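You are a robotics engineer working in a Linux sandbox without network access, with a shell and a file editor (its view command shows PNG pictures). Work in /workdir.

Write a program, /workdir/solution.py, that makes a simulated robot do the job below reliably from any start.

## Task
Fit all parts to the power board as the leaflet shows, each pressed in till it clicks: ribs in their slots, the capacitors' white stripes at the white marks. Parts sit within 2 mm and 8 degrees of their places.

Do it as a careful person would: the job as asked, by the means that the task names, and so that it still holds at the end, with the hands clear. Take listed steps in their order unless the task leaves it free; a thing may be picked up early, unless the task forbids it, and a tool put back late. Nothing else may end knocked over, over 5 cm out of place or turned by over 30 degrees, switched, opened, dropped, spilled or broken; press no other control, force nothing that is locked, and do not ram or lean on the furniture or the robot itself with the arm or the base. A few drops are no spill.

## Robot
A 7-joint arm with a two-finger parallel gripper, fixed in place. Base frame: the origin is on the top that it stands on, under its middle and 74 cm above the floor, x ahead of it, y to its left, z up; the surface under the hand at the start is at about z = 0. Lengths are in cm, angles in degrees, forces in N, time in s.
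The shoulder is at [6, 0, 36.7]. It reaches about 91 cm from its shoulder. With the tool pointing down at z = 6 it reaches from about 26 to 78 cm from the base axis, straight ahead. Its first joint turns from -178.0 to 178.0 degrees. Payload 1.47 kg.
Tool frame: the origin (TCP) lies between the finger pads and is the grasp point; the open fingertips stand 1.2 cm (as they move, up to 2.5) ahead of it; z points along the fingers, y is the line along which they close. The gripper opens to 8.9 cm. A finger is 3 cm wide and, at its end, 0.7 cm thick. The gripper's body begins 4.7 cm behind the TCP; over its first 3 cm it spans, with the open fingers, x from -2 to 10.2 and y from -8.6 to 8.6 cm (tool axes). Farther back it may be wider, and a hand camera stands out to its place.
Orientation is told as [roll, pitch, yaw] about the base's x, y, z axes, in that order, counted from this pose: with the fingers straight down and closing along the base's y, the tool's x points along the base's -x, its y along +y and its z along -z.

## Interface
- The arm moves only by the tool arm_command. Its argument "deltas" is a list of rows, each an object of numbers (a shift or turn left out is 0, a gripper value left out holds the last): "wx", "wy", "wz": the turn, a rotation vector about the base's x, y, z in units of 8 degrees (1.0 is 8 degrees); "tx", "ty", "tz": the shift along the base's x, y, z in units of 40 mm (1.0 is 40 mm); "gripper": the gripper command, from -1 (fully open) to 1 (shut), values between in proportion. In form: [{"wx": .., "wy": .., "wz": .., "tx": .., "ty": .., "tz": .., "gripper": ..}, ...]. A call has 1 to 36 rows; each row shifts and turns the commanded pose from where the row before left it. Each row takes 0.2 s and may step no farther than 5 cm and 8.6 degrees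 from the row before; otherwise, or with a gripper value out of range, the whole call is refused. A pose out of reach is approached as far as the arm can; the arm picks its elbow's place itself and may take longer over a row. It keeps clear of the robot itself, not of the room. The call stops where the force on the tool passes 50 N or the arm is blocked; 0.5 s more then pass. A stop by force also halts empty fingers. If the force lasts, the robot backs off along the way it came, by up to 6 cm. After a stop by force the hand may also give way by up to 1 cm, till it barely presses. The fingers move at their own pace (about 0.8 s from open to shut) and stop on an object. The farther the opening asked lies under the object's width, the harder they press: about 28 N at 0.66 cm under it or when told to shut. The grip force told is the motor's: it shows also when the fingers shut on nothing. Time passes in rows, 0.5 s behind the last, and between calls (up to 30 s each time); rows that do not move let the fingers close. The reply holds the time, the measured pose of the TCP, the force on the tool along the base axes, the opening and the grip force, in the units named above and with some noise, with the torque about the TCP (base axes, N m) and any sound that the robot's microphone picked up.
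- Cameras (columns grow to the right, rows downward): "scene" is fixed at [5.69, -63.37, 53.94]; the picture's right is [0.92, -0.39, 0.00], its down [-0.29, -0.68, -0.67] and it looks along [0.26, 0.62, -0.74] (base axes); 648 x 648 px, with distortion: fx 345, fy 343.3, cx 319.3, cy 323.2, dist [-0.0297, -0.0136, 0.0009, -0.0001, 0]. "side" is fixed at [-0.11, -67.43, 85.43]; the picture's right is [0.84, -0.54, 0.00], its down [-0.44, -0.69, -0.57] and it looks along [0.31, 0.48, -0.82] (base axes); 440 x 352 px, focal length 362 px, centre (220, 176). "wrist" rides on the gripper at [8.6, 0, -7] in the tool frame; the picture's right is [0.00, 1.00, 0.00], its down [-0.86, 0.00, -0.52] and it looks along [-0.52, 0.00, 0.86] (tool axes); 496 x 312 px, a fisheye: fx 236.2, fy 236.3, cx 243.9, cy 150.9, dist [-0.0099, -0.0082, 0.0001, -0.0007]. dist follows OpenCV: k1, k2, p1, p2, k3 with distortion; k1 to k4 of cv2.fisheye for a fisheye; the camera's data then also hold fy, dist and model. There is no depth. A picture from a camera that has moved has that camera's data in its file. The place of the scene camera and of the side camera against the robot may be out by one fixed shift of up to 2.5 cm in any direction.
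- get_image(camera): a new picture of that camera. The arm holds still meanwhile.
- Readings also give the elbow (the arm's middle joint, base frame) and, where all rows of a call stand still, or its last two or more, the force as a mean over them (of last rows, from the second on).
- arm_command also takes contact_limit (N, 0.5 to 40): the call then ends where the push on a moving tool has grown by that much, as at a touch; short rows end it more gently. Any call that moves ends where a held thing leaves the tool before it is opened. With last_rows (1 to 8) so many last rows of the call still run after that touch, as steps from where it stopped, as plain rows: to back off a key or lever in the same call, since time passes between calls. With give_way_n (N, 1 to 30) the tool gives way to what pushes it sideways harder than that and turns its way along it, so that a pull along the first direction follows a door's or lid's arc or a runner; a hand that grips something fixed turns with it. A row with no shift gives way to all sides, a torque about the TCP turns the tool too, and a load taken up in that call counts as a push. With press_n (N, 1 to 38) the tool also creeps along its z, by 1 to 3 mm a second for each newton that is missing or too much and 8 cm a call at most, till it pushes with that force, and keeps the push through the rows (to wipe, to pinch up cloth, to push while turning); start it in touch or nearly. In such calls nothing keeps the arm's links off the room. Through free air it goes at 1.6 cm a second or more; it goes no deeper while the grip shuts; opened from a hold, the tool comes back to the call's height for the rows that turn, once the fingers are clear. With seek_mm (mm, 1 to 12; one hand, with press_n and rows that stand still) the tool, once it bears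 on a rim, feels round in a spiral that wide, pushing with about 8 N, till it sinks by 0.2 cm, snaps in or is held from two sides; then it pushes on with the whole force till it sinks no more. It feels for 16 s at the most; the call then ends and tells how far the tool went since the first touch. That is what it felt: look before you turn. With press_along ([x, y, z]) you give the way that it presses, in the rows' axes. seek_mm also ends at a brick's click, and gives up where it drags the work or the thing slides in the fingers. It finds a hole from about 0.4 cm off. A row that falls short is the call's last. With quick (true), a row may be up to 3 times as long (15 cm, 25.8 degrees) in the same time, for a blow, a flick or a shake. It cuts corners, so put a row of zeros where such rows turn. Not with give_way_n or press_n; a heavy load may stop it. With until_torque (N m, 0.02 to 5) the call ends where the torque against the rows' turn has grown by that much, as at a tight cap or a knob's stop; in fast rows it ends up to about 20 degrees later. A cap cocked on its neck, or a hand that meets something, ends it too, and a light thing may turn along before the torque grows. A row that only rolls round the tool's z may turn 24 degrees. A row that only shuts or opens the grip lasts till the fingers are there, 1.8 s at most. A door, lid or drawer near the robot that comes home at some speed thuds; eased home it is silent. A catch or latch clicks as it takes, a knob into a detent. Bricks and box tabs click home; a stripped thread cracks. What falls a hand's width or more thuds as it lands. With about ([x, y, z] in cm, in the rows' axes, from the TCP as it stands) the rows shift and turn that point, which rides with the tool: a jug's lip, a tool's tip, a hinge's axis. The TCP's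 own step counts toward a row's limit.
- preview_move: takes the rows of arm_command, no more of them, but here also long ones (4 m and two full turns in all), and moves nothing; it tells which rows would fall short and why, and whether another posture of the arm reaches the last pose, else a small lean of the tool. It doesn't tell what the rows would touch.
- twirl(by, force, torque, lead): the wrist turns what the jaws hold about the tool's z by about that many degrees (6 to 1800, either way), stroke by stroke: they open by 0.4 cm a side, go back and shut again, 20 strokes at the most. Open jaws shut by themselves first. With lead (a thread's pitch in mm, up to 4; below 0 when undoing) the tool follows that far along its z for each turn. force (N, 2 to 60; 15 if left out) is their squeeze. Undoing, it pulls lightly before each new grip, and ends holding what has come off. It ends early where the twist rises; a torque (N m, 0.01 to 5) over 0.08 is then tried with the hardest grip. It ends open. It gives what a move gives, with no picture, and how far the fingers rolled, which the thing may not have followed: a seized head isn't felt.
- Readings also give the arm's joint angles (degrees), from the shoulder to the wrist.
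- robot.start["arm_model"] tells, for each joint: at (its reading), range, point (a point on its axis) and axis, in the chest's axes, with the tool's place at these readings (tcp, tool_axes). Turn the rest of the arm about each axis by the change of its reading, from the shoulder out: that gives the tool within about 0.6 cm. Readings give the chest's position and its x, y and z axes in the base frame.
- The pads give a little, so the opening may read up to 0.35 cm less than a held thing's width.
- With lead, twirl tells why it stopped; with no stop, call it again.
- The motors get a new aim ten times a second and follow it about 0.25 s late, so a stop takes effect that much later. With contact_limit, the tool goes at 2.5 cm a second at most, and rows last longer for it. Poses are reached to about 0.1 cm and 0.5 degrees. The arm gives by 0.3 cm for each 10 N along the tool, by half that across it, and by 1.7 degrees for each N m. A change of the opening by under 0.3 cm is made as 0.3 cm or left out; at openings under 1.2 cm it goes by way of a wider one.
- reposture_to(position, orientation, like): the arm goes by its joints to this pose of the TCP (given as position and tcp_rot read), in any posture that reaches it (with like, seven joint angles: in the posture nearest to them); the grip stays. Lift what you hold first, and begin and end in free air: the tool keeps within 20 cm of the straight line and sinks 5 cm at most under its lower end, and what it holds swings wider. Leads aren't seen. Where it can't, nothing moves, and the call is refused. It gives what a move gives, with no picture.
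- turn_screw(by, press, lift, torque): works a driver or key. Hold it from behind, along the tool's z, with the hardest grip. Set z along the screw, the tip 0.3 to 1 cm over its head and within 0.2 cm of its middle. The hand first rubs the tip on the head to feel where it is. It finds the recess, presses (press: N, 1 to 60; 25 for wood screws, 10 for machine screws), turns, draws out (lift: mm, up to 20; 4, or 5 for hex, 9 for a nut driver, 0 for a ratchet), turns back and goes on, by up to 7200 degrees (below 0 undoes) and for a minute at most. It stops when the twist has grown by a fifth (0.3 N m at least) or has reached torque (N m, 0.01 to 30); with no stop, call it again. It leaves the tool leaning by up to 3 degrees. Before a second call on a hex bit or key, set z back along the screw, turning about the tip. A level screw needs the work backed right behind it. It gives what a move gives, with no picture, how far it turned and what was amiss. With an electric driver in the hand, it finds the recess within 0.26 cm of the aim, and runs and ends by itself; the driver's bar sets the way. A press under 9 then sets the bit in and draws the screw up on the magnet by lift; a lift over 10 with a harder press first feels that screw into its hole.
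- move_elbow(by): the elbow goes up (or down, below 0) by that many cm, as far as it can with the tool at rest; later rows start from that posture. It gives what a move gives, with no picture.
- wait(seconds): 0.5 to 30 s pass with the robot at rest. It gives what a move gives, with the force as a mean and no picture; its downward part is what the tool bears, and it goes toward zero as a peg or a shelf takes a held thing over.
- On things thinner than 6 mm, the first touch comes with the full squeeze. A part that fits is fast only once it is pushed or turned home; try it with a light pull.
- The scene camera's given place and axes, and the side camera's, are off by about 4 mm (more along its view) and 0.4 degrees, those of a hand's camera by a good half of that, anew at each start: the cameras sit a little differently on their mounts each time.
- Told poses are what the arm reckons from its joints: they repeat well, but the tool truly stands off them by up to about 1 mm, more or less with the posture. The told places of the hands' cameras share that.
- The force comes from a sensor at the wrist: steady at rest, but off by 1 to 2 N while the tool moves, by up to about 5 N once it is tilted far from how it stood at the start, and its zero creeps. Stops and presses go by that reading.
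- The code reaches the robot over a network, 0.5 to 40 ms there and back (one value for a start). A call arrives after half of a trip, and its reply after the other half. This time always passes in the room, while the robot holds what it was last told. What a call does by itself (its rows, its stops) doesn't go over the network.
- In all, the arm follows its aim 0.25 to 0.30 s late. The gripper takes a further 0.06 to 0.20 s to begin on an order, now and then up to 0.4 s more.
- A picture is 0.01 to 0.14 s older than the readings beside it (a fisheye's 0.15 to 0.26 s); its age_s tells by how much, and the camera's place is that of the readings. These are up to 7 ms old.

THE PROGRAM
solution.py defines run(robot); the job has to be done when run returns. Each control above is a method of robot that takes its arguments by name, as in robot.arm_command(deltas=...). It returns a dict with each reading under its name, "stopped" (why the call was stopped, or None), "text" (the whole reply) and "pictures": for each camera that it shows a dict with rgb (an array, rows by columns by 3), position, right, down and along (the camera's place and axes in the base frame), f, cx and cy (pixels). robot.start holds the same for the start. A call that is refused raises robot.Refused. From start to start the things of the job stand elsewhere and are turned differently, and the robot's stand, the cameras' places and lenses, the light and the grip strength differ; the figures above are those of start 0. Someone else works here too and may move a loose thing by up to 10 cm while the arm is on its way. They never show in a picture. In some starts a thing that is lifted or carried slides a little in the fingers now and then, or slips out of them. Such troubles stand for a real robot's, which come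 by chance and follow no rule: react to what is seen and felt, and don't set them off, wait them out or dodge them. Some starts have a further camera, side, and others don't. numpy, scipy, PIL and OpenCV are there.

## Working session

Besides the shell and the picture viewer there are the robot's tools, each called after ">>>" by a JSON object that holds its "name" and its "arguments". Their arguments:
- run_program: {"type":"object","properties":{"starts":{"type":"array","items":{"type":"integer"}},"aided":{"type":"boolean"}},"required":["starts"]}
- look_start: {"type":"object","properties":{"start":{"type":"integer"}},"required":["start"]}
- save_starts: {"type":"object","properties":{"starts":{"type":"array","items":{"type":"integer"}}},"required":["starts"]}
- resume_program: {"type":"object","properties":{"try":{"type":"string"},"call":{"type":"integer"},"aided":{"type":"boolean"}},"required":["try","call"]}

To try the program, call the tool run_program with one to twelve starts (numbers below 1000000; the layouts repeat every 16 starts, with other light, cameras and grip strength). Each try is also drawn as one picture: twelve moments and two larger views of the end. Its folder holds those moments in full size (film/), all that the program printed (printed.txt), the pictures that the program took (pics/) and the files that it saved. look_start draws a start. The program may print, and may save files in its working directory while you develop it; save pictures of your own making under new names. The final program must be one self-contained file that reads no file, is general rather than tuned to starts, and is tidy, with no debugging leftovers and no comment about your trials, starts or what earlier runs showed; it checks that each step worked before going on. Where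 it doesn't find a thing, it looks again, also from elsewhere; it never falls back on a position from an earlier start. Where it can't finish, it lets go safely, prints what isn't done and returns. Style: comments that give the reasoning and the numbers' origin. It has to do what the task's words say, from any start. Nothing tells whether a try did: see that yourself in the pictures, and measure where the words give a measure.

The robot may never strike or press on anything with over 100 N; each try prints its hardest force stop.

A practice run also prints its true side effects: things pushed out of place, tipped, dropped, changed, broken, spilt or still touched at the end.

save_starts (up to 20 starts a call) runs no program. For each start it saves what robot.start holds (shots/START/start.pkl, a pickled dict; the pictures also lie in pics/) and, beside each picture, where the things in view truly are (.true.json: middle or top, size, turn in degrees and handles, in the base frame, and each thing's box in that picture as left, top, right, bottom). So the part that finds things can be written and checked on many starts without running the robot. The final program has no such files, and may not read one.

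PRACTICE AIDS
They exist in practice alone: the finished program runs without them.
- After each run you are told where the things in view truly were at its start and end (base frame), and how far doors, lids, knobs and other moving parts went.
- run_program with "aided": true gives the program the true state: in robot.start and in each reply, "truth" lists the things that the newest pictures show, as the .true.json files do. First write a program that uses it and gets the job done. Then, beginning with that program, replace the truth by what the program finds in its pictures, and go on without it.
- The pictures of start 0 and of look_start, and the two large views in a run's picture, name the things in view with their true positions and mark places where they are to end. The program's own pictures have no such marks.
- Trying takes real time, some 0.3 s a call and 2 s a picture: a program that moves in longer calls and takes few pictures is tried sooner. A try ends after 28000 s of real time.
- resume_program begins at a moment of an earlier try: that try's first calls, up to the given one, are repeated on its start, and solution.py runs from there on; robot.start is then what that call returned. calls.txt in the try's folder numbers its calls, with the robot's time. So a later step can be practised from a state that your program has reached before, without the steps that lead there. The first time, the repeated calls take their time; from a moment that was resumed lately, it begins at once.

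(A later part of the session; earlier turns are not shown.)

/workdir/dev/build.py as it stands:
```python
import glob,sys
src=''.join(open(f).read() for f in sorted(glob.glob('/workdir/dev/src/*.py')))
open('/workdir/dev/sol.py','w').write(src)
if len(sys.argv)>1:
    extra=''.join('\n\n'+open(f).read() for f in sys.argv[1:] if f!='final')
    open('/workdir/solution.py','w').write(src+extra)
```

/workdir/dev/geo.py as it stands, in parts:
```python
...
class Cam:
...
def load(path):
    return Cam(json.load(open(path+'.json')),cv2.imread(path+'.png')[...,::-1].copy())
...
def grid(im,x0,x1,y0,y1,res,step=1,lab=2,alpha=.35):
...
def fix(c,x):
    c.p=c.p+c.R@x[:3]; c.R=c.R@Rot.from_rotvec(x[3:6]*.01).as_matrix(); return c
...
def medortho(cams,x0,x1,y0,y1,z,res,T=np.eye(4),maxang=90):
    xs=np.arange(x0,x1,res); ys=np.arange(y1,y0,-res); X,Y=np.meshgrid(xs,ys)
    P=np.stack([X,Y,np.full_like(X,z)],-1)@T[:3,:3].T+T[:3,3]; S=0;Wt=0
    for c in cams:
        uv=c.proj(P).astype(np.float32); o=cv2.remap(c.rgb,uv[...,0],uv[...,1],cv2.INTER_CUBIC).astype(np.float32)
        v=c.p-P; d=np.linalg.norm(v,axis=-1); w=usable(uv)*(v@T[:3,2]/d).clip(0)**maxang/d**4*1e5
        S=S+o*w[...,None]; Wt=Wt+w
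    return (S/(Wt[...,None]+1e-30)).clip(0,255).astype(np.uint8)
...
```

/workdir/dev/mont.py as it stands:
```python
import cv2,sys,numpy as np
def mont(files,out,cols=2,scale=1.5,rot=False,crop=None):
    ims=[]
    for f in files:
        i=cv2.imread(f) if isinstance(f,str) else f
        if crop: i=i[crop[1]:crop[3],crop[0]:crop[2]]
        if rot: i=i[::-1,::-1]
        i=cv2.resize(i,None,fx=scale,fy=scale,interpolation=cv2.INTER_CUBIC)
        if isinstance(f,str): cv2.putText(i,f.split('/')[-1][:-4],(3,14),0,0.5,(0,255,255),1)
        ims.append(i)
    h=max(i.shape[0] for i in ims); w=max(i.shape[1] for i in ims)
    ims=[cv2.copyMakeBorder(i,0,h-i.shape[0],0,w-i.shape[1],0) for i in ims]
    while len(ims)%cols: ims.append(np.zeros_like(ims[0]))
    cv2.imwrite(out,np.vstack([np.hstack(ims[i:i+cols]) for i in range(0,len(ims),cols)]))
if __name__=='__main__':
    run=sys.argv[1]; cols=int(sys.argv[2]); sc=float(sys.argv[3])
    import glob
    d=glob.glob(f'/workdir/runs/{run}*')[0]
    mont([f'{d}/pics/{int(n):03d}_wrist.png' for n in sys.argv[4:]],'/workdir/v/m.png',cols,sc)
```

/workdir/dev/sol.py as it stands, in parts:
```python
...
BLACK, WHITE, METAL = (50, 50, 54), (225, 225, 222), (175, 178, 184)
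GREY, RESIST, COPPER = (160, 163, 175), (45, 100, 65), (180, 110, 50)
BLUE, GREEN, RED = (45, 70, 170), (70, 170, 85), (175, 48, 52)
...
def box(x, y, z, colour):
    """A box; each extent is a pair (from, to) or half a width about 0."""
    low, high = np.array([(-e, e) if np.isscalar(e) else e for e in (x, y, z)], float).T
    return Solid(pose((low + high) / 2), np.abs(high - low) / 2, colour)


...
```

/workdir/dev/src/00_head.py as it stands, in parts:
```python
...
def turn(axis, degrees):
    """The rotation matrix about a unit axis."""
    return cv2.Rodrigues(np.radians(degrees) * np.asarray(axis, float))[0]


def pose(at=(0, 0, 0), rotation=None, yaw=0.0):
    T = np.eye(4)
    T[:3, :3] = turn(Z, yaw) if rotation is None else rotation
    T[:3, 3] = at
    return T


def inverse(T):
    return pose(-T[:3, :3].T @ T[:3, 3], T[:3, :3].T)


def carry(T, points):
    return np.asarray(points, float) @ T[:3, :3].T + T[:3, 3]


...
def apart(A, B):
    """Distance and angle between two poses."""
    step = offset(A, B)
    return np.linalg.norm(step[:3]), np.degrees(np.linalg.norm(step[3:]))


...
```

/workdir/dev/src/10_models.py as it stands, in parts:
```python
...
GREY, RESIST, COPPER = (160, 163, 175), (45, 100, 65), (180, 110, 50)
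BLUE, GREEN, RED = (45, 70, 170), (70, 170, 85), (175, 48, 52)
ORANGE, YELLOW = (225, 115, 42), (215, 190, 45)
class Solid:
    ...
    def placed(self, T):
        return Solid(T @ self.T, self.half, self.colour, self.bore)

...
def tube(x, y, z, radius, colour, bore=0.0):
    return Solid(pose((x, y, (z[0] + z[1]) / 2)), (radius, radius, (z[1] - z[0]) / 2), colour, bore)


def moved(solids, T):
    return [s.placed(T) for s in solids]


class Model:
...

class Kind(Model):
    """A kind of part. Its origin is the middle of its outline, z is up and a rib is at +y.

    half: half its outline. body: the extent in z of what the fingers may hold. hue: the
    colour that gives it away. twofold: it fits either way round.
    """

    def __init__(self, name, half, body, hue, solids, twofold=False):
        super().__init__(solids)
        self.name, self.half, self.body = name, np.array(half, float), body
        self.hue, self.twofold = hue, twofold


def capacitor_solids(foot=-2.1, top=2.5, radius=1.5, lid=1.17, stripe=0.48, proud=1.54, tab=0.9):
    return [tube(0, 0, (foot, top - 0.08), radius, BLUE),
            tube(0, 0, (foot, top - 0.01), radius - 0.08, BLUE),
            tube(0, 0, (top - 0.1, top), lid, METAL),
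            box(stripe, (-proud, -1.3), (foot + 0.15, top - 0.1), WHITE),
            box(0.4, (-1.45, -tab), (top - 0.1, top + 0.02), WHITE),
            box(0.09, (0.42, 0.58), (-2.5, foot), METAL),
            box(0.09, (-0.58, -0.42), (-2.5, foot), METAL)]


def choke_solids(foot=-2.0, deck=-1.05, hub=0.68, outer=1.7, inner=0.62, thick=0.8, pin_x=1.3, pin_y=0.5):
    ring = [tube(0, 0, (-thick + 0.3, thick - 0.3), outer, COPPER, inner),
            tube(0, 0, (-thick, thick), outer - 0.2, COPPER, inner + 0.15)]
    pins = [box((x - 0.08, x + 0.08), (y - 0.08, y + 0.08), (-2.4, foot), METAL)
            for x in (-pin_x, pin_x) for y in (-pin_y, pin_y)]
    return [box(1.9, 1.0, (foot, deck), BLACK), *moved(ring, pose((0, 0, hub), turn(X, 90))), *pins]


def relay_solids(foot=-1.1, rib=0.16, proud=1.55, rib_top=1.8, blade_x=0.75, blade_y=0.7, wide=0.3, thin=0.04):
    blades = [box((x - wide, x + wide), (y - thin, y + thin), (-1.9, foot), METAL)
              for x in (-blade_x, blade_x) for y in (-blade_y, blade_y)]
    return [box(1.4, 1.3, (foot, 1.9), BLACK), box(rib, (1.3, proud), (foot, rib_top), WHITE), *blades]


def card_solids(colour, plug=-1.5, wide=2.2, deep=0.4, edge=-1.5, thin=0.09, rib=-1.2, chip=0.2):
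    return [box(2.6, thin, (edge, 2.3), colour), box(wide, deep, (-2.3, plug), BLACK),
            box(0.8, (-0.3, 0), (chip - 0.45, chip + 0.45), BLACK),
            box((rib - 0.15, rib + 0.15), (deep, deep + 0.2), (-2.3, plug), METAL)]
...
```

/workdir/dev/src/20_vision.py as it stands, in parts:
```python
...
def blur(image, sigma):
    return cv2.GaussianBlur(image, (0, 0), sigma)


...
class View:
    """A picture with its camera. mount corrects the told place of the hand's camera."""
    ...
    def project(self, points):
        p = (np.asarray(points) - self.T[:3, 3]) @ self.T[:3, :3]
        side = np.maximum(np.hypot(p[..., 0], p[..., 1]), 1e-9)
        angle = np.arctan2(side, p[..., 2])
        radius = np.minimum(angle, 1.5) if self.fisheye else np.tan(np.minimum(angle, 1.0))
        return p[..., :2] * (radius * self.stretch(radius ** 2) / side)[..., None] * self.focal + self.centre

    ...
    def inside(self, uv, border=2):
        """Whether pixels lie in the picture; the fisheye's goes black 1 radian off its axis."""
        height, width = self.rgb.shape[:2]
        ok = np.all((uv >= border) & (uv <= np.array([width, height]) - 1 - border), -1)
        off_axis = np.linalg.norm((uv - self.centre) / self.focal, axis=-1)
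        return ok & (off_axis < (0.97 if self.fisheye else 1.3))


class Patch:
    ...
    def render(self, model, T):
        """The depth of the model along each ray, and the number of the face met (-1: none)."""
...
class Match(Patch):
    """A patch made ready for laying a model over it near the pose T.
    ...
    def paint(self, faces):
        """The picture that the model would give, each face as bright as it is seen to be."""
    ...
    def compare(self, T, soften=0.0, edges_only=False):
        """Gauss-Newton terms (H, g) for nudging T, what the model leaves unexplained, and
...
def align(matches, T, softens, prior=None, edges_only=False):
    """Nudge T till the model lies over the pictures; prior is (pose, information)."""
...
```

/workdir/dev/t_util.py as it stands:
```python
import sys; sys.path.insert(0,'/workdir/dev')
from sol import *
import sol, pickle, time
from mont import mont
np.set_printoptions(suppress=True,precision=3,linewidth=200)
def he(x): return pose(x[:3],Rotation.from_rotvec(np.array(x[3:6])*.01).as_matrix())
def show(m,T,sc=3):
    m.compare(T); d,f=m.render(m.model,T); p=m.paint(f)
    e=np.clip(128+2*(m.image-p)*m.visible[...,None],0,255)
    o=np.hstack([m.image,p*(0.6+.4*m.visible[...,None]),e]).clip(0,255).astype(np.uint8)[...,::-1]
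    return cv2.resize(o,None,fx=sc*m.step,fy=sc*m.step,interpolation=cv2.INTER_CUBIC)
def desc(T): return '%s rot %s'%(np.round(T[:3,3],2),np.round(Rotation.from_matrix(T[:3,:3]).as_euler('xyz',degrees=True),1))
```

View /workdir/v/m.png

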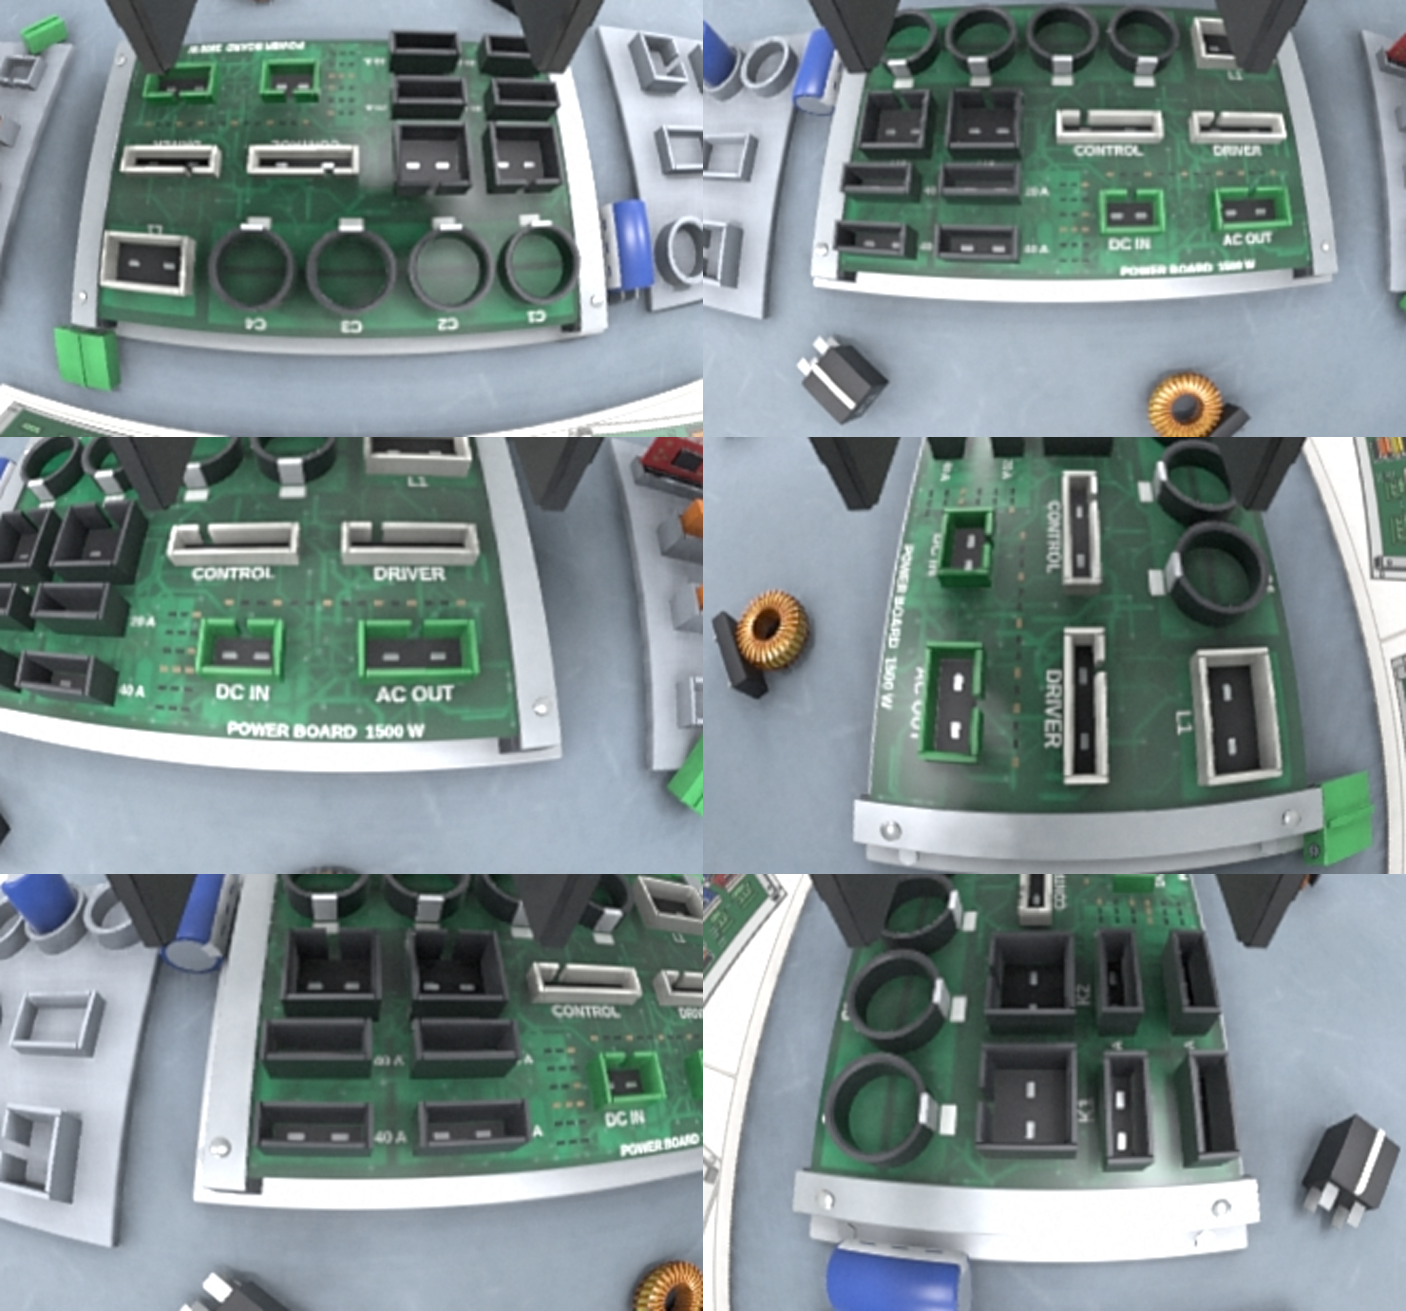

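```bash
cd /workdir/dev && cat >> t_util.py <<'E'
def resid(m,model,T):
    m.model=model
    d,f=m.render(model,T); p=m.paint(f)
    return ((m.image-p)*m.visible[...,None])
def fitp(make,p,ms,Ts,its=5,h=.04,verbose=True,hp=False):
    """make(**p)->Model ; ms matches ; Ts pose per match (fixed)"""
    keys=list(p); p=dict(p)
    for it in range(its):
        mod=make(**p)
        for m,T in zip(ms,Ts): m.model=mod; m.compare(T)
        def R(q):
            mod=make(**q); r=[resid(m,mod,T) for m,T in zip(ms,Ts)]
            if hp: r=[e-blur(e,3) for e in r]
            return np.concatenate([e.reshape(-1,3) for e in r])
        r=R(p); w=np.repeat(1/(1+np.sum(r**2,1)/(3*30.**2)),3); cost=np.mean(np.log1p(np.sum(r**2,1)/(3*30.**2)))
        J=np.stack([(R({**p,k:p[k]+h})-R({**p,k:p[k]-h})).ravel()/(2*h) for k in keys],1)
        H=(J.T*w)@J; s=-np.linalg.solve(H+np.eye(len(keys))*1e5,(J.T*w)@r.ravel())*1.5
        s=s.clip(-.15,.15)
        for k,v in zip(keys,s): p[k]+=v
    if verbose: print('%.4f'%cost,{k:round(float(v),3) for k,v in p.items()},'last step %.3f'%np.abs(s).max())
    return p
E
cat > t3.py <<'E'
from t_util import *
L=pickle.load(open('/workdir/runs/003_start15/log.pkl','rb')); M=he(np.load('/workdir/dev/he15.npy'))
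V=[View(l[1],M,.85) for l in L if l[0]=='board']
T=pose((36,-34.1,0),yaw=180)
def sock(x,y,a,b,w,top,col,slot=None,floor=2.56,gap=.2):
    z=(2.54,top); s=[box((x-a-w,x-a),(y-b-w,y+b+w),z,col),box((x+a,x+a+w),(y-b-w,y+b+w),z,col),box((x-a,x+a),(y-b-w,y-b),z,col)]
    if slot is None: s+=[box((x-a,x+a),(y+b,y+b+w),z,col)]
    else: s+=[box((x-a,x+slot-gap),(y+b,y+b+w),z,col),box((x+slot+gap,x+a),(y+b,y+b+w),z,col)]
    s+=[box((x-a,x+a),(y-b,y+b),(2.5,floor),BLACK)]
    s+=[box((x+k*a*.47-.22,x+k*a*.47+.22),(y-.07,y+.07),(2.5,floor+.03),METAL) for k in(-1,1)]
    return s
def ring(x,y,a,w,top):
    return [tube(x,y,(2.54,top),a+w,BLACK,a),box((x-.5,x+.5),(y-a-w-.03,y-a-.02),(2.54,top+.02),WHITE),box((x-.5,x+.5),(y-2.65,y-2.1),(2.5,2.55),WHITE)]
S=[(ring,dict(x=x,y=4.8,a=1.55,w=.3,top=3.5),{}) for x in(-9.2,-5,-.8,3.4)]
S+=[(sock,dict(x=8.6,y=4.8,a=1.95,b=1.05,w=.28,top=3.6),dict(col=WHITE))]
S+=[(sock,dict(x=x,y=-.2,a=1.45,b=1.25,w=.25,top=4.1,slot=0,gap=.2),dict(col=BLACK)) for x in(-8.8,-4.4)]
S+=[(sock,dict(x=x,y=-.25,a=2.25,b=.42,w=.25,top=3.3,slot=-1.2,gap=.2),dict(col=WHITE)) for x in(1.4,8)]
S+=[(sock,dict(x=x,y=y,a=1.5,b=.45,w=.25,top=4.1),dict(col=BLACK)) for x in(-9.2,-4.4) for y in(-3.25,-6)]
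S+=[(sock,dict(x=x,y=-4.45,a=a,b=.7,w=.25,top=3.3,slot=0,gap=.2),dict(col=GREEN)) for x,a in((2.2,1.15),(8,1.7))]
def fingers(v):
    tool=v.told@inverse(CAM)
    return moved([box(1.6,(s*4.3,s*5.9),(-3,1.4),BLACK) for s in(-1,1)],tool)
CAM=pose((8.6,0,-7),np.array([[0,1,0],[-.8568,0,-.5156],[-.5156,0,.8568]]).T)
for v in V: v.hand=fingers(v)
ims=[]
for i,(f,p,kw) in enumerate(S):
    oth=moved([s for j,(g,q,k2) in enumerate(S) if j!=i for s in g(**q,**k2)],T)
    c=carry(T,(p['x'],p['y'],3)); vs=[v for v in V if v.inside(v.project(c),25)]
    vs=sorted(vs,key=lambda v:np.linalg.norm(v.T[:3,3]-c))[:9]
    make=lambda **q:Model(f(**q,**kw))
    ms=[Match(v,make(**p),T,oth,fine=3,slack=.2) for v in vs]
    p.update(fitp(make,p,ms,[T]*len(ms),6,hp=True))
    if i in(1,4,6,7,11,13): ims+=[show(m,T,1.6) for m in ms[:2]]
pickle.dump([p for f,p,k in S],open('sock.pkl','wb'))
mont(ims,'/workdir/v/m.png',2,1)
E
time python3 t3.py
```

```text
0.0485 {'x': -9.23, 'y': 4.833, 'a': 1.621, 'w': 0.265, 'top': 3.719} last step 0.007
0.0456 {'x': -5.015, 'y': 4.828, 'a': 1.616, 'w': 0.265, 'top': 3.699} last step 0.008
0.0421 {'x': -0.817, 'y': 4.858, 'a': 1.655, 'w': 0.254, 'top': 3.701} last step 0.014
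0.0395 {'x': 3.397, 'y': 4.862, 'a': 1.645, 'w': 0.257, 'top': 3.63} last step 0.006
0.0705 {'x': 8.568, 'y': 4.721, 'a': 1.956, 'b': 1.064, 'w': 0.234, 'top': 3.596} last step 0.002
0.0356 {'x': -8.796, 'y': -0.27, 'a': 1.51, 'b': 1.327, 'w': 0.154, 'top': 4.18, 'slot': -0.001, 'gap': 0.21} last step 0.013
0.0280 {'x': -4.406, 'y': -0.27, 'a': 1.503, 'b': 1.309, 'w': 0.191, 'top': 4.196, 'slot': 0.008, 'gap': 0.216} last step 0.014
0.1381 {'x': 1.388, 'y': -0.27, 'a': 2.258, 'b': 0.41, 'w': 0.233, 'top': 3.453, 'slot': -1.192, 'gap': 0.212} last step 0.005
0.1269 {'x': 7.961, 'y': -0.267, 'a': 2.261, 'b': 0.411, 'w': 0.229, 'top': 3.441, 'slot': -1.181, 'gap': 0.215} last step 0.007
0.0604 {'x': -9.188, 'y': -3.264, 'a': 1.547, 'b': 0.502, 'w': 0.166, 'top': 4.387} last step 0.003
0.0611 {'x': -9.189, 'y': -5.96, 'a': 1.538, 'b': 0.495, 'w': 0.183, 'top': 4.383} last step 0.003
0.0399 {'x': -4.383, 'y': -3.257, 'a': 1.548, 'b': 0.501, 'w': 0.171, 'top': 4.427} last step 0.006
0.0312 {'x': -4.39, 'y': -5.945, 'a': 1.547, 'b': 0.502, 'w': 0.175, 'top': 4.419} last step 0.010
0.0682 {'x': 2.19, 'y': -4.453, 'a': 1.221, 'b': 0.748, 'w': 0.178, 'top': 3.622, 'slot': 0.009, 'gap': 0.217} last step 0.008
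0.0623 {'x': 7.97, 'y': -4.452, 'a': 1.722, 'b': 0.741, 'w': 0.188, 'top': 3.621, 'slot': 0.002, 'gap': 0.211} last step 0.004
real	0m45.472s
user	0m51.425s
sys	0m0.199s
```

View /workdir/v/m.png

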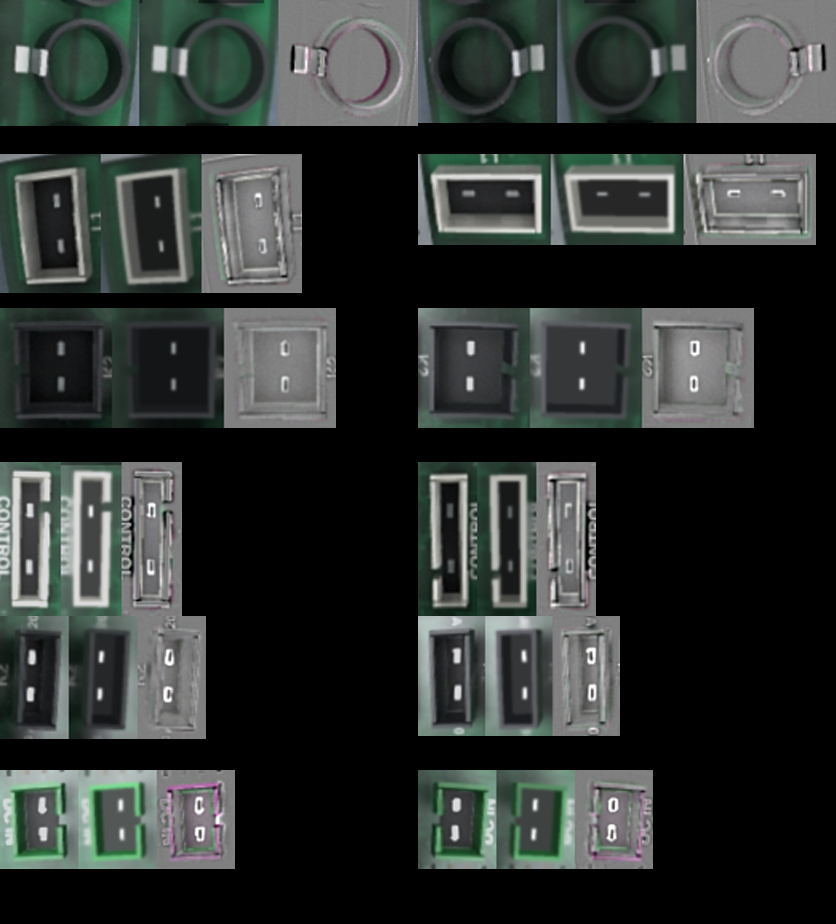

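```bash
cd /workdir/dev && cat >> t_util.py <<'E'
CAMT=pose((8.6,0,-7),np.array([[0,1,0],[-.8568,0,-.5156],[-.5156,0,.8568]]).T)
def openfingers(v):
    return moved([box(1.6,(s*4.3,s*5.9),(-3,1.4),BLACK) for s in(-1,1)],v.told@inverse(CAMT))
def views15(tag):
    L=pickle.load(open('/workdir/runs/003_start15/log.pkl','rb')); M=he(np.load('/workdir/dev/he15.npy'))
    V=[View(l[1],M,.85) for l in L if l[0] in tag]
    for v in V: v.hand=openfingers(v)
    return V
E
cat > t3.py <<'E'
from t_util import *
import geo
V=views15(['board'])
T=pose((36.02,-34.04,0),yaw=180)
def ring(x,y,a,w,top,mw,m0,m1,p0,p1,pw):
    return [tube(x,y,(2.54,top),a+w,BLACK,a),box((x-mw,x+mw),(y-m0,y-m1),(2.54,top+.02),WHITE),box((x-pw,x+pw),(y-p0,y-p1),(2.5,2.55),WHITE)]
for x in(-5,-.8,3.4):
    p=dict(x=x,y=4.85,a=1.6,w=.28,top=3.7,mw=.5,m0=1.95,m1=1.6,p0=2.7,p1=2.1,pw=.5)
    c=carry(T,(p['x'],p['y'],3)); vs=[v for v in V if v.inside(v.project(c),25)]
    vs=sorted(vs,key=lambda v:np.linalg.norm(v.T[:3,3]-c))[:10]
    make=lambda **q:Model(ring(**q))
    ms=[Match(v,make(**p),T,[],fine=3,slack=.2) for v in vs]
    fitp(make,p,ms,[T]*len(ms),8,hp=True)
def frame(bx,by,bz,x0,x1,ry,rz0,rz,px,py):
    return [box(bx,by,(0,bz),METAL),box(px,py,(2.38,2.54),RESIST)]+[box((s*x0,s*x1),ry,(rz0,rz),METAL) for s in(-1,1)]
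p=dict(bx=13.5,by=8.5,bz=.6,x0=11.5,x1=12.9,ry=7.9,rz0=2.54,rz=3,px=12,py=7.5)
make=lambda **q:Model(frame(**q))
ms=[Match(v,make(**p),T,[box(11,7,(2.5,3.5),BLACK).placed(T)],fine=1,slack=.4) for v in V[:4]+V[4::3]]
p=fitp(make,p,ms,[T]*len(ms),8,h=.1,hp=True)
ims=[show(m,T,1)[:,:] for m in ms[1:2]]
L=pickle.load(open('/workdir/runs/003_start15/log.pkl','rb')); x=np.load('/workdir/dev/he15.npy')
o=[]
for tag,TT in (('blockA',geo.TT(59.8,-32.8,0,180)),('blockB',geo.TT(9.8,-32.9,0,171))):
    C=[geo.fix(geo.Cam(l[1]),x) for l in L if l[0]==tag]
    im=geo.medortho(C,-8,8,-10.5,10.5,1.9,.03,TT,40)
    o.append(geo.grid(im,-8,8,-10.5,10.5,.03,1,2,.2))
mont(ims+[np.hstack(o)],'/workdir/v/m.png',1,1)
E
time python3 t3.py
```

```text
0.0287 {'x': -4.993, 'y': 4.766, 'a': 1.535, 'w': 0.304, 'top': 3.874, 'mw': 0.479, 'm0': 1.844, 'm1': 1.6, 'p0': 2.441, 'p1': 1.929, 'pw': 0.513} last step 0.016
0.0237 {'x': -0.799, 'y': 4.771, 'a': 1.527, 'w': 0.313, 'top': 3.875, 'mw': 0.481, 'm0': 1.844, 'm1': 1.613, 'p0': 2.453, 'p1': 1.926, 'pw': 0.519} last step 0.015
0.0281 {'x': 3.403, 'y': 4.768, 'a': 1.528, 'w': 0.303, 'top': 3.872, 'mw': 0.481, 'm0': 1.839, 'm1': 1.608, 'p0': 2.452, 'p1': 1.932, 'pw': 0.52} last step 0.017
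0.0220 {'bx': 13.407, 'by': 8.126, 'bz': 0.754, 'x0': 11.499, 'x1': 12.954, 'ry': 8.11, 'rz0': 2.592, 'rz': 2.742, 'px': 12.0, 'py': 7.232} last step 0.049
real	0m37.402s
user	0m39.631s
sys	0m0.923s
```

View /workdir/v/m.png

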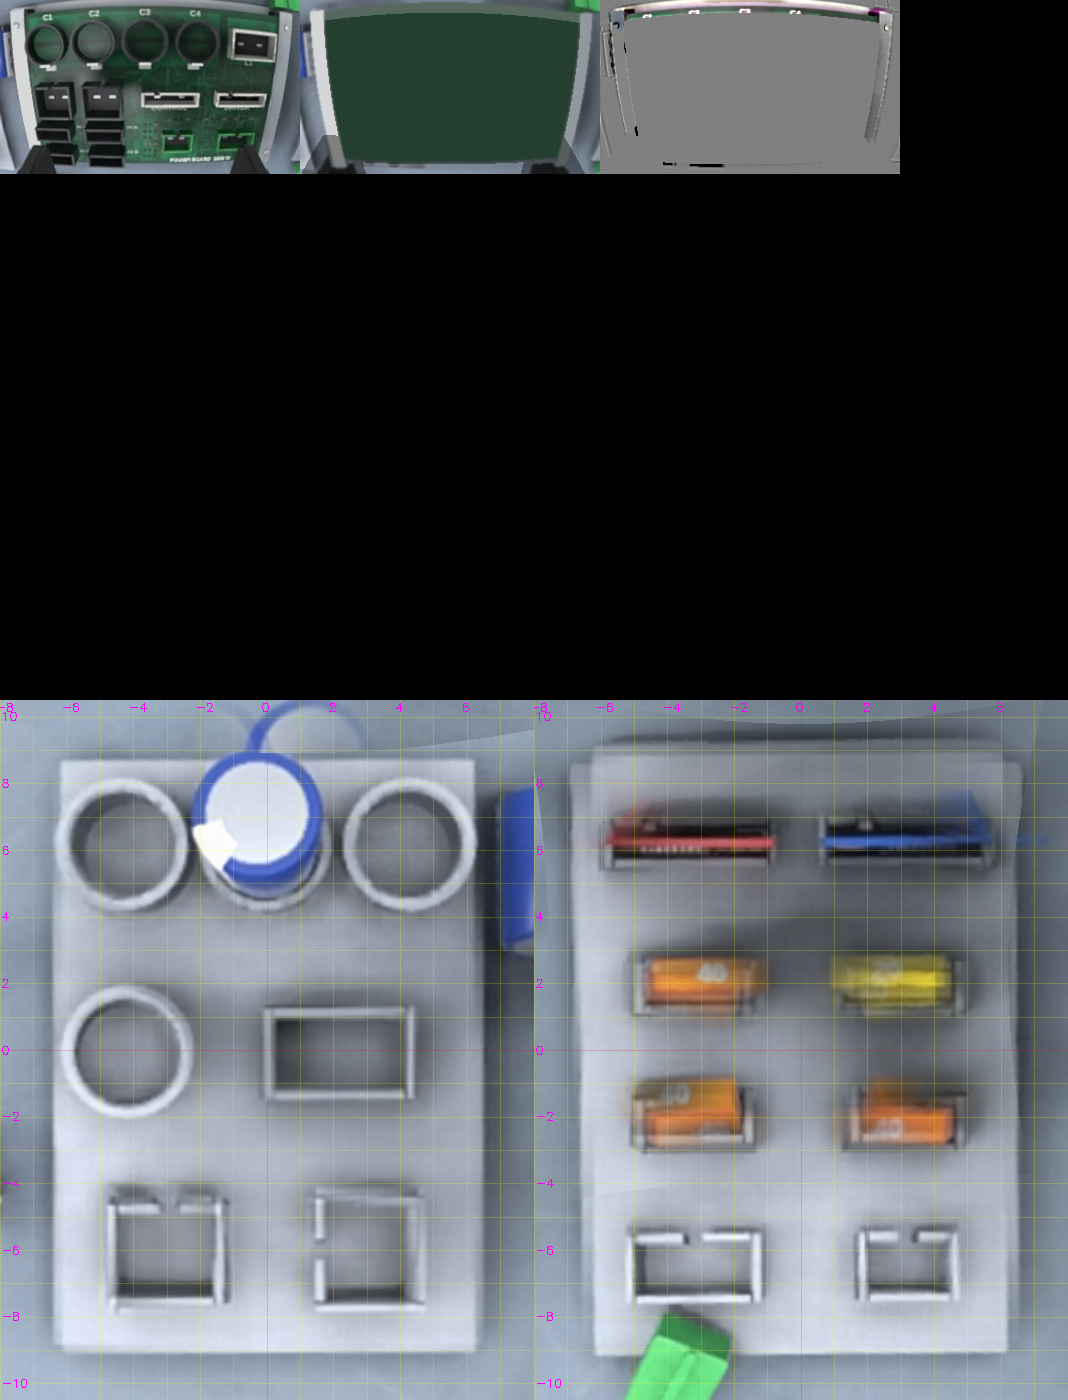

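```bash
cd /workdir/dev
python3 - <<'E'
import pickle,numpy as np,json
np.set_printoptions(suppress=True,precision=2,linewidth=200)
for s in (0,5):
    d=pickle.load(open(f'/workdir/shots/{s}/start.pkl','rb'))
    print({k:v for k,v in d.items() if k in('chest position','chest axes','position','joint angles')}, list(d))
    print(d['arm_model'])
names={}
for s in range(16):
    seen={}
    for c in('scene','wrist','side'):
        try: d=json.load(open(f'/workdir/shots/{s}/pics/000_{c}.true.json'))
        except FileNotFoundError: continue
        d=d if isinstance(d,list) else d.get('things',d)
        for t in d: seen[(t['name'],tuple(t.get('centre',t.get('top'))))]=t
    names[s]=list(seen.values())
pickle.dump(names,open('/workdir/dev/truth.pkl','wb'))
print({t['name'] for v in names.values() for t in v})
for s,v in names.items():
    print(s,len(v),[(t['name'][:9],t['centre'][:2],t['yaw']) for t in v if 'block' in t['name'] and 'term' not in t['name'] or 'leaflet' in t['name']])
E
```

```text
{'position': [33.5, -24.5, 31.72], 'joint angles': [-50.3, -19.0, 8.0, 137.7, 3.0, 61.2, 135.8], 'chest position': [0.0, -0.0, 36.69], 'chest axes': [[1.0, 0.0, 0.0], [0.0, 1.0, 0.0], [0.0, 0.0, 1.0]]} ['stopped', 'text', 'time_s', 'position', 'tcp_rot', 'contact_force', 'ft_torque', 'gripper_width', 'grip_force', 'joint angles', 'elbow', 'chest position', 'chest axes', 'pictures', 'arm_model']
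{'at': [-50.34, -19.04, 7.97, 137.67, 2.99, 61.23, 135.77], 'range': [[-175.0, 175.0], [-116.0, 118.0], [-175.0, 175.0], [-3.0, 181.0], [-175.0, 175.0], [-95.0, 178.0], [-175.0, 175.0]], 'point': [[6.0, 0.0, 0.0], [6.0, 0.0, 0.0], [-0.1, 7.36, 27.7], [3.6, 4.04, 29.4], [28.06, -19.21, 19.7], [28.06, -19.21, 19.7], [33.51, -24.51, 10.0]], 'axis': [[0.0, 0.0, 1.0], [0.7698, 0.6383, 0.0], [-0.2083, 0.2512, 0.9453], [0.6787, 0.733, -0.0452], [0.6282, -0.6114, -0.4812], [0.6976, 0.7165, 0.0004], [0.0004, 0.0003, -1.0]], 'slides': [False, False, False, False, False, False, False], 'tcp': [33.51, -24.51, -4.98], 'tool_axes': [[-1.0, 0.0002, -0.0004], [0.0002, 1.0, 0.0003], [0.0004, 0.0003, -1.0]]}
{'position': [44.13, 30.04, 34.89], 'joint angles': [31.5, 2.3, 6.9, 110.7, -0.3, 67.2, -141.5], 'chest position': [0.01, 0.0, 36.69], 'chest axes': [[1.0, -0.0002, 0.0], [0.0002, 1.0, 0.0], [0.0, 0.0, 1.0]]} ['stopped', 'text', 'time_s', 'position', 'tcp_rot', 'contact_force', 'ft_torque', 'gripper_width', 'grip_force', 'joint angles', 'elbow', 'chest position', 'chest axes', 'pictures', 'arm_model']
{'at': [31.51, 2.29, 6.85, 110.65, -0.32, 67.16, -141.47], 'range': [[-175.0, 175.0], [-116.0, 118.0], [-175.0, 175.0], [-3.0, 181.0], [-175.0, 175.0], [-95.0, 178.0], [-175.0, 175.0]], 'point': [[6.0, 0.0, 0.0], [6.0, 0.0, 0.0], [7.0, 0.61, 29.28], [11.11, 3.87, 29.07], [38.2, 25.34, 22.87], [38.2, 25.34, 22.87], [44.14, 30.06, 13.16]], 'axis': [[0.0, 0.0, 1.0], [-0.5226, 0.8526, 0.0], [0.0341, 0.0209, 0.9992], [-0.6205, 0.7842, 0.0048], [0.7211, 0.573, -0.3895], [-0.6222, 0.7829, -0.0003], [-0.001, -0.0012, -1.0]], 'slides': [False, False, False, False, False, False, False], 'tcp': [44.12, 30.04, -1.82], 'tool_axes': [[-1.0, 0.0009, 0.001], [0.0009, 1.0, -0.0012], [-0.001, -0.0012, -1.0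]]}
{'orange fuse', 'ring choke', 'kitting block', 'copper winding', 'capacitor', 'power board leaflet', 'long terminal block', 'driver card', 'relay', 'control card', 'yellow fuse', 'short terminal block'}
0 16 [('power boa', [58.2, -29.0], -90.0)]
1 16 [('kitting b', [38.8, -2.1], -136.0)]
2 15 []
3 16 [('kitting b', [25.5, 16.9], -90.0)]
4 16 [('power boa', [31.0, -58.2], 180.0)]
5 16 [('kitting b', [58.6, 30.0], -133.0)]
6 16 []
7 16 [('power boa', [31.0, -58.2], 180.0)]
8 16 [('power boa', [62.0, -20.5], -135.0)]
9 16 [('kitting b', [32.8, 54.8], -90.0)]
10 16 [('kitting b', [26.8, -4.3], -128.0)]
11 15 []
12 16 [('power boa', [46.4, 55.0], 2.0)]
13 15 []
14 15 []
15 16 [('power boa', [37.0, -56.8], -180.0)]
```

```bash
cd /workdir/dev && python3 - <<'E'
s=open('src/10_models.py').read()
i=s.index('class Kind(Model):')
s=s[:i]+'''class Kind(Model):
    """A kind of part. Its origin is the middle of its body, z is up and a rib is at +y.

    half: half its size. body: the extent in z of what the fingers may hold. hue: the
    colour that gives it away. foot: half the size of what goes into a socket, and how deep
    it goes. rib: the rib's x. twofold: it fits either way round.
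    """

    def __init__(self, name, half, body, hue, solids, foot, rib=None, twofold=False):
        super().__init__(solids)
        self.name, self.half, self.body, self.hue = name, np.array(half, float), body, hue
        self.foot, self.depth, self.rib, self.twofold = foot[:2], foot[2], rib, twofold


def capacitor_solids(foot=-2.1, top=2.5, radius=1.5, lid=1.17, stripe=0.48, proud=1.54, tab=0.9):
    return [tube(0, 0, (foot, top - 0.08), radius, BLUE),
            tube(0, 0, (foot, top - 0.01), radius - 0.08, BLUE),
            tube(0, 0, (top - 0.1, top), lid, METAL),
            box(stripe, (-proud, -1.3), (foot + 0.15, top - 0.1), WHITE),
            box(0.4, (-1.45, -tab), (top - 0.1, top + 0.02), WHITE),
            box(0.09, (0.42, 0.58), (-2.5, foot), METAL),
            box(0.09, (-0.58, -0.42), (-2.5, foot), METAL)]


def choke_solids(foot=-2.0, deck=-1.05, hub=0.68, outer=1.7, inner=0.62, thick=0.8, pin_x=1.3, pin_y=0.5):
    ring = [tube(0, 0, (-thick + 0.3, thick - 0.3), outer, COPPER, inner),
            tube(0, 0, (-thick, thick), outer - 0.2, COPPER, inner + 0.15)]
    pins = [box((x - 0.08, x + 0.08), (y - 0.08, y + 0.08), (-2.4, foot), METAL)
            for x in (-pin_x, pin_x) for y in (-pin_y, pin_y)]
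    return [box(1.9, 1.0, (foot, deck), BLACK), *moved(ring, pose((0, 0, hub), turn(X, 90))), *pins]


def relay_solids(foot=-1.1, rib=0.16, proud=1.4, rib_top=1.8, blade_x=0.75, blade_y=0.7, wide=0.3, thin=0.04):
    blades = [box((x - wide, x + wide), (y - thin, y + thin), (-1.9, foot), METAL)
              for x in (-blade_x, blade_x) for y in (-blade_y, blade_y)]
    return [box(1.4, 1.2, (foot, 1.9), BLACK), box(rib, (1.2, proud), (foot, rib_top), WHITE), *blades]


def card_solids(colour, plug=-1.5, edge=-1.5, thin=0.09, chip=0.2):
    return [box(2.6, thin, (edge, 2.3), colour), box(2.2, 0.35, (-2.3, plug), BLACK),
            box(0.8, (-0.3, 0), (chip - 0.45, chip + 0.45), BLACK),
            box((-1.35, -1.05), (0.35, 0.55), (-2.3, plug), METAL)]


def fuse_solids(colour, foot=-0.5, blade_x=0.72, wide=0.4):
    return [box(1.45, 0.4, (foot, 1.7), colour),
            *[box((x - wide, x + wide), 0.04, (-1.7, foot), METAL) for x in (-blade_x, blade_x)]]


def terminal_solids(ways, rib=0.16, proud=0.85, rib_top=1.35, screw=0.3, hole=0.0):
    """A terminal block has a screw on top and a wire hole in front for each way, 1.1 apart."""
    solids = [box(0.55 * ways, 0.65, 1.5, GREEN), box(rib, (0.65, proud), (-1.5, rib_top), GREEN)]
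    for x in 1.1 * (np.arange(ways) - (ways - 1) / 2):
        solids += [tube(x, 0, (1.4, 1.52), screw, (85, 90, 92)),
                   box((x - 0.28, x + 0.28), (-0.66, -0.6), (hole - 0.3, hole + 0.3), BLACK)]
    return solids


CAPACITOR = Kind("capacitor", (1.5, 1.5, 2.5), (-2.1, 2.5), "blue", capacitor_solids(), (1.5, 1.5, 1.33))
CHOKE = Kind("ring choke", (1.9, 1.0, 2.4), (-2.0, 2.4), "copper", choke_solids(), (1.9, 1.0, 1.07),
             twofold=True)
RELAY = Kind("relay", (1.4, 1.2, 1.9), (-1.1, 1.9), "black", relay_solids(), (1.4, 1.2, 1.65), rib=0.0)
CONTROL, DRIVER = (Kind(name, (2.6, 0.35, 2.3), (-1.5, 2.3), hue, card_solids(colour), (2.2, 0.35, 0.9), rib=-1.2)
                   for name, hue, colour in (("control card", "blue", BLUE), ("driver card", "red", RED)))
FUSE_20, FUSE_40 = (Kind(name, (1.45, 0.4, 1.7), (-0.5, 1.7), hue, fuse_solids(colour), (1.45, 0.4, 1.86), twofold=True)
                    for name, hue, colour in (("yellow fuse", "yellow", YELLOW), ("orange fuse", "copper", ORANGE)))
SHORT, LONG = (Kind(name, (0.55 * ways, 0.65, 1.5), (-1.5, 1.5), "green", terminal_solids(ways),
                    (0.55 * ways, 0.65, 1.08), rib=0.0)
               for name, ways in (("short terminal block", 2), ("long terminal block", 3)))


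class Socket:
    """A socket of the board or a nest of a kitting block; floor is its pose in their frame.

    Its walls are 0.2 thick and leave 0.08 of play each side.
    """

    def __init__(self, kind, floor, colour, fitted=True):
        self.kind, self.floor = kind, floor
        self.seat = floor @ pose((0, 0, kind.half[2]))      # the pose of a part that is home
        (a, b), z = np.add(kind.foot, 0.08), (0, kind.depth)
        if kind is CAPACITOR:
            solids = [tube(0, 0, z, a + 0.27, colour, bore=a - 0.02)]
            hull = tube(0, 0, z, a + 0.27, colour)
            marks = [box(0.48, (-1.87, -1.61), (0, z[1] + 0.02), WHITE), box(0.5, (-2.46, -1.94), 0.01, WHITE)]
        else:
            backs = [a] if kind.rib is None else [(-a, kind.rib - 0.21), (kind.rib + 0.21, a)]
            solids = [box((s * a, s * (a + 0.2)), b + 0.2, z, colour) for s in (-1, 1)]
            solids += [box(a, (-b - 0.2, -b), z, colour)] + [box(x, (b, b + 0.2), z, colour) for x in backs]
            hull = box(a + 0.2, b + 0.2, z, colour)
            marks = [box(a, b, 0.02, BLACK)]
            marks += [box((x - 0.25, x + 0.25), 0.1, 0.05, METAL) for x in (-0.46 * a, 0.46 * a)]
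        self.solids = moved(solids + marks * fitted, floor)
        self.hull = hull.placed(floor)


class Fixture(Model):
    """The board or a kitting block. Its origin is on the table, under its middle."""

    def __init__(self, name, frame, sockets):
        super().__init__(frame + [solid for socket in sockets for solid in socket.solids])
        self.name, self.frame, self.sockets = name, frame, sockets
        self.hull = frame + [socket.hull for socket in sockets]


def on_board(kind, x, y, colour):
    return Socket(kind, pose((x, y, 2.54)), colour)


def on_block(kind, x, y, yaw=0):
    return Socket(kind, pose((x, y, 0.9), yaw=yaw), GREY, fitted=False)


# The board as the leaflet draws it, capacitors at the back, its sockets in the leaflet's order.
BOARD = Fixture("board", [box(13.4, 8.1, (0, 0.75), METAL), box(12, 7.3, (2.3, 2.54), RESIST),
                          box((-12.95, -11.5), 8.1, (2.3, 2.78), METAL), box((11.5, 12.95), 8.1, (2.3, 2.78), METAL)],
                [*[on_board(CAPACITOR, x, 4.8, BLACK) for x in (-9.2, -5.0, -0.8, 3.4)],
                 on_board(CHOKE, 8.6, 4.8, WHITE),
                 on_board(RELAY, -8.8, -0.2, BLACK), on_board(RELAY, -4.4, -0.2, BLACK),
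                 on_board(CONTROL, 1.4, -0.2, WHITE), on_board(DRIVER, 8.0, -0.2, WHITE),
                 on_board(FUSE_20, -4.4, -3.2, BLACK), on_board(FUSE_40, -9.2, -3.2, BLACK),
                 on_board(FUSE_40, -9.2, -5.9, BLACK), on_board(FUSE_40, -4.4, -5.9, BLACK),
                 on_board(SHORT, 2.2, -4.4, GREEN), on_board(LONG, 8.0, -4.4, GREEN)])
PLATE = box(6.6, 9.2, (0, 0.9), GREY)
RING_BLOCK = Fixture("block with the ring nests", [PLATE],
                     [*[on_block(CAPACITOR, x, y) for x, y in ((-4.2, 6.2), (0, 6.2), (4.2, 6.2), (-4.2, 0))],
                      on_block(CHOKE, 2.2, 0), on_block(RELAY, -3, -6), on_block(RELAY, 3, -6, 90)])
CARD_BLOCK = Fixture("block with the cards", [PLATE],
                     [on_block(DRIVER, -3.2, 6.2), on_block(CONTROL, 3.2, 6.2), on_block(FUSE_20, 3.2, 1.9),
                      *[on_block(FUSE_40, x, y) for x, y in ((-3.2, 1.9), (-3.2, -2.2), (3.2, -2.2))],
                      on_block(LONG, -3.2, -6.4), on_block(SHORT, 3.2, -6.4)])
'''
open('src/10_models.py','w').write(s)
E
python3 build.py && cat > t3.py <<'E'
from t_util import *
ims=[]
for tag,F,T in(('board',BOARD,pose((36.02,-34.04,0),yaw=180)),('blockA',RING_BLOCK,pose((59.8,-32.8,0),yaw=180)),('blockB',CARD_BLOCK,pose((9.8,-32.9,0),yaw=171))):
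    V=views15([tag])
    t=time.time(); ms=[Match(v,F,T,fine=2) for v in V[:8]]; f=align(ms,T,[1,0,0,0],edges_only=True); print(tag,time.time()-t,desc(f.T),f.share)
    ims+=[show(m,f.T,1.3) for m in ms[1:2]]
    if tag=='board': continue
    for s in F.sockets:
        kind=s.kind
        def make(x,y,d,z):
            k=Kind('',kind.half,kind.body,'',kind.solids,(*kind.foot,d),kind.rib); fl=s.floor.copy(); fl[:3,3]=x,y,z
            return Model(Socket(k,fl,GREY,False).solids)
        p=dict(x=s.floor[0,3],y=s.floor[1,3],d=kind.depth,z=.9)
        if kind in(CAPACITOR,CHOKE,RELAY,SHORT,LONG):
            c=carry(f.T,s.floor[:3,3]); ms=[Match(v,make(**p),f.T,fine=2) for v in V if v.inside(v.project(c),20)]
            print(kind.name,end=' '); fitp(make,p,ms,[f.T]*len(ms),5,hp=True)
mont(ims,'/workdir/v/m.png',1,1)
E
time python3 t3.py
```

```text
board 1.9502003192901611 [ 36.01 -34.02  -0.02] rot [  -0.1   -0.  -180. ] 0.3361605794220674
blockA 0.5510566234588623 [ 59.82 -32.75  -0.02] rot [   0.2    0.4 -180. ] 0.6984159701920202
capacitor 0.1108 {'x': -4.187, 'y': 6.223, 'd': 1.169, 'z': 1.055} last step 0.008
capacitor 0.0980 {'x': 0.057, 'y': 6.226, 'd': 1.254, 'z': 1.0} last step 0.022
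capacitor 0.0971 {'x': 4.255, 'y': 6.173, 'd': 1.284, 'z': 1.069} last step 0.026
capacitor 0.1330 {'x': -4.205, 'y': -0.002, 'd': 1.039, 'z': 1.248} last step 0.032
ring choke 0.0497 {'x': 2.125, 'y': -0.079, 'd': 1.151, 'z': 1.094} last step 0.068
relay 0.0784 {'x': -2.931, 'y': -5.921, 'd': 1.753, 'z': 0.98} last step 0.046
relay 0.0591 {'x': 2.946, 'y': -5.932, 'd': 1.845, 'z': 0.961} last step 0.065
blockB 1.1047039031982422 [  9.82 -32.88  -0.01] rot [ -0.3   0.3 171. ] 0.7899757624821191
long terminal block 0.1099 {'x': -3.196, 'y': -6.455, 'd': 1.128, 'z': 0.9} last step 0.003
short terminal block 0.0844 {'x': 3.135, 'y': -6.437, 'd': 1.08, 'z': 0.907} last step 0.003
real	0m7.720s
user	0m11.236s
sys	0m0.322s
```

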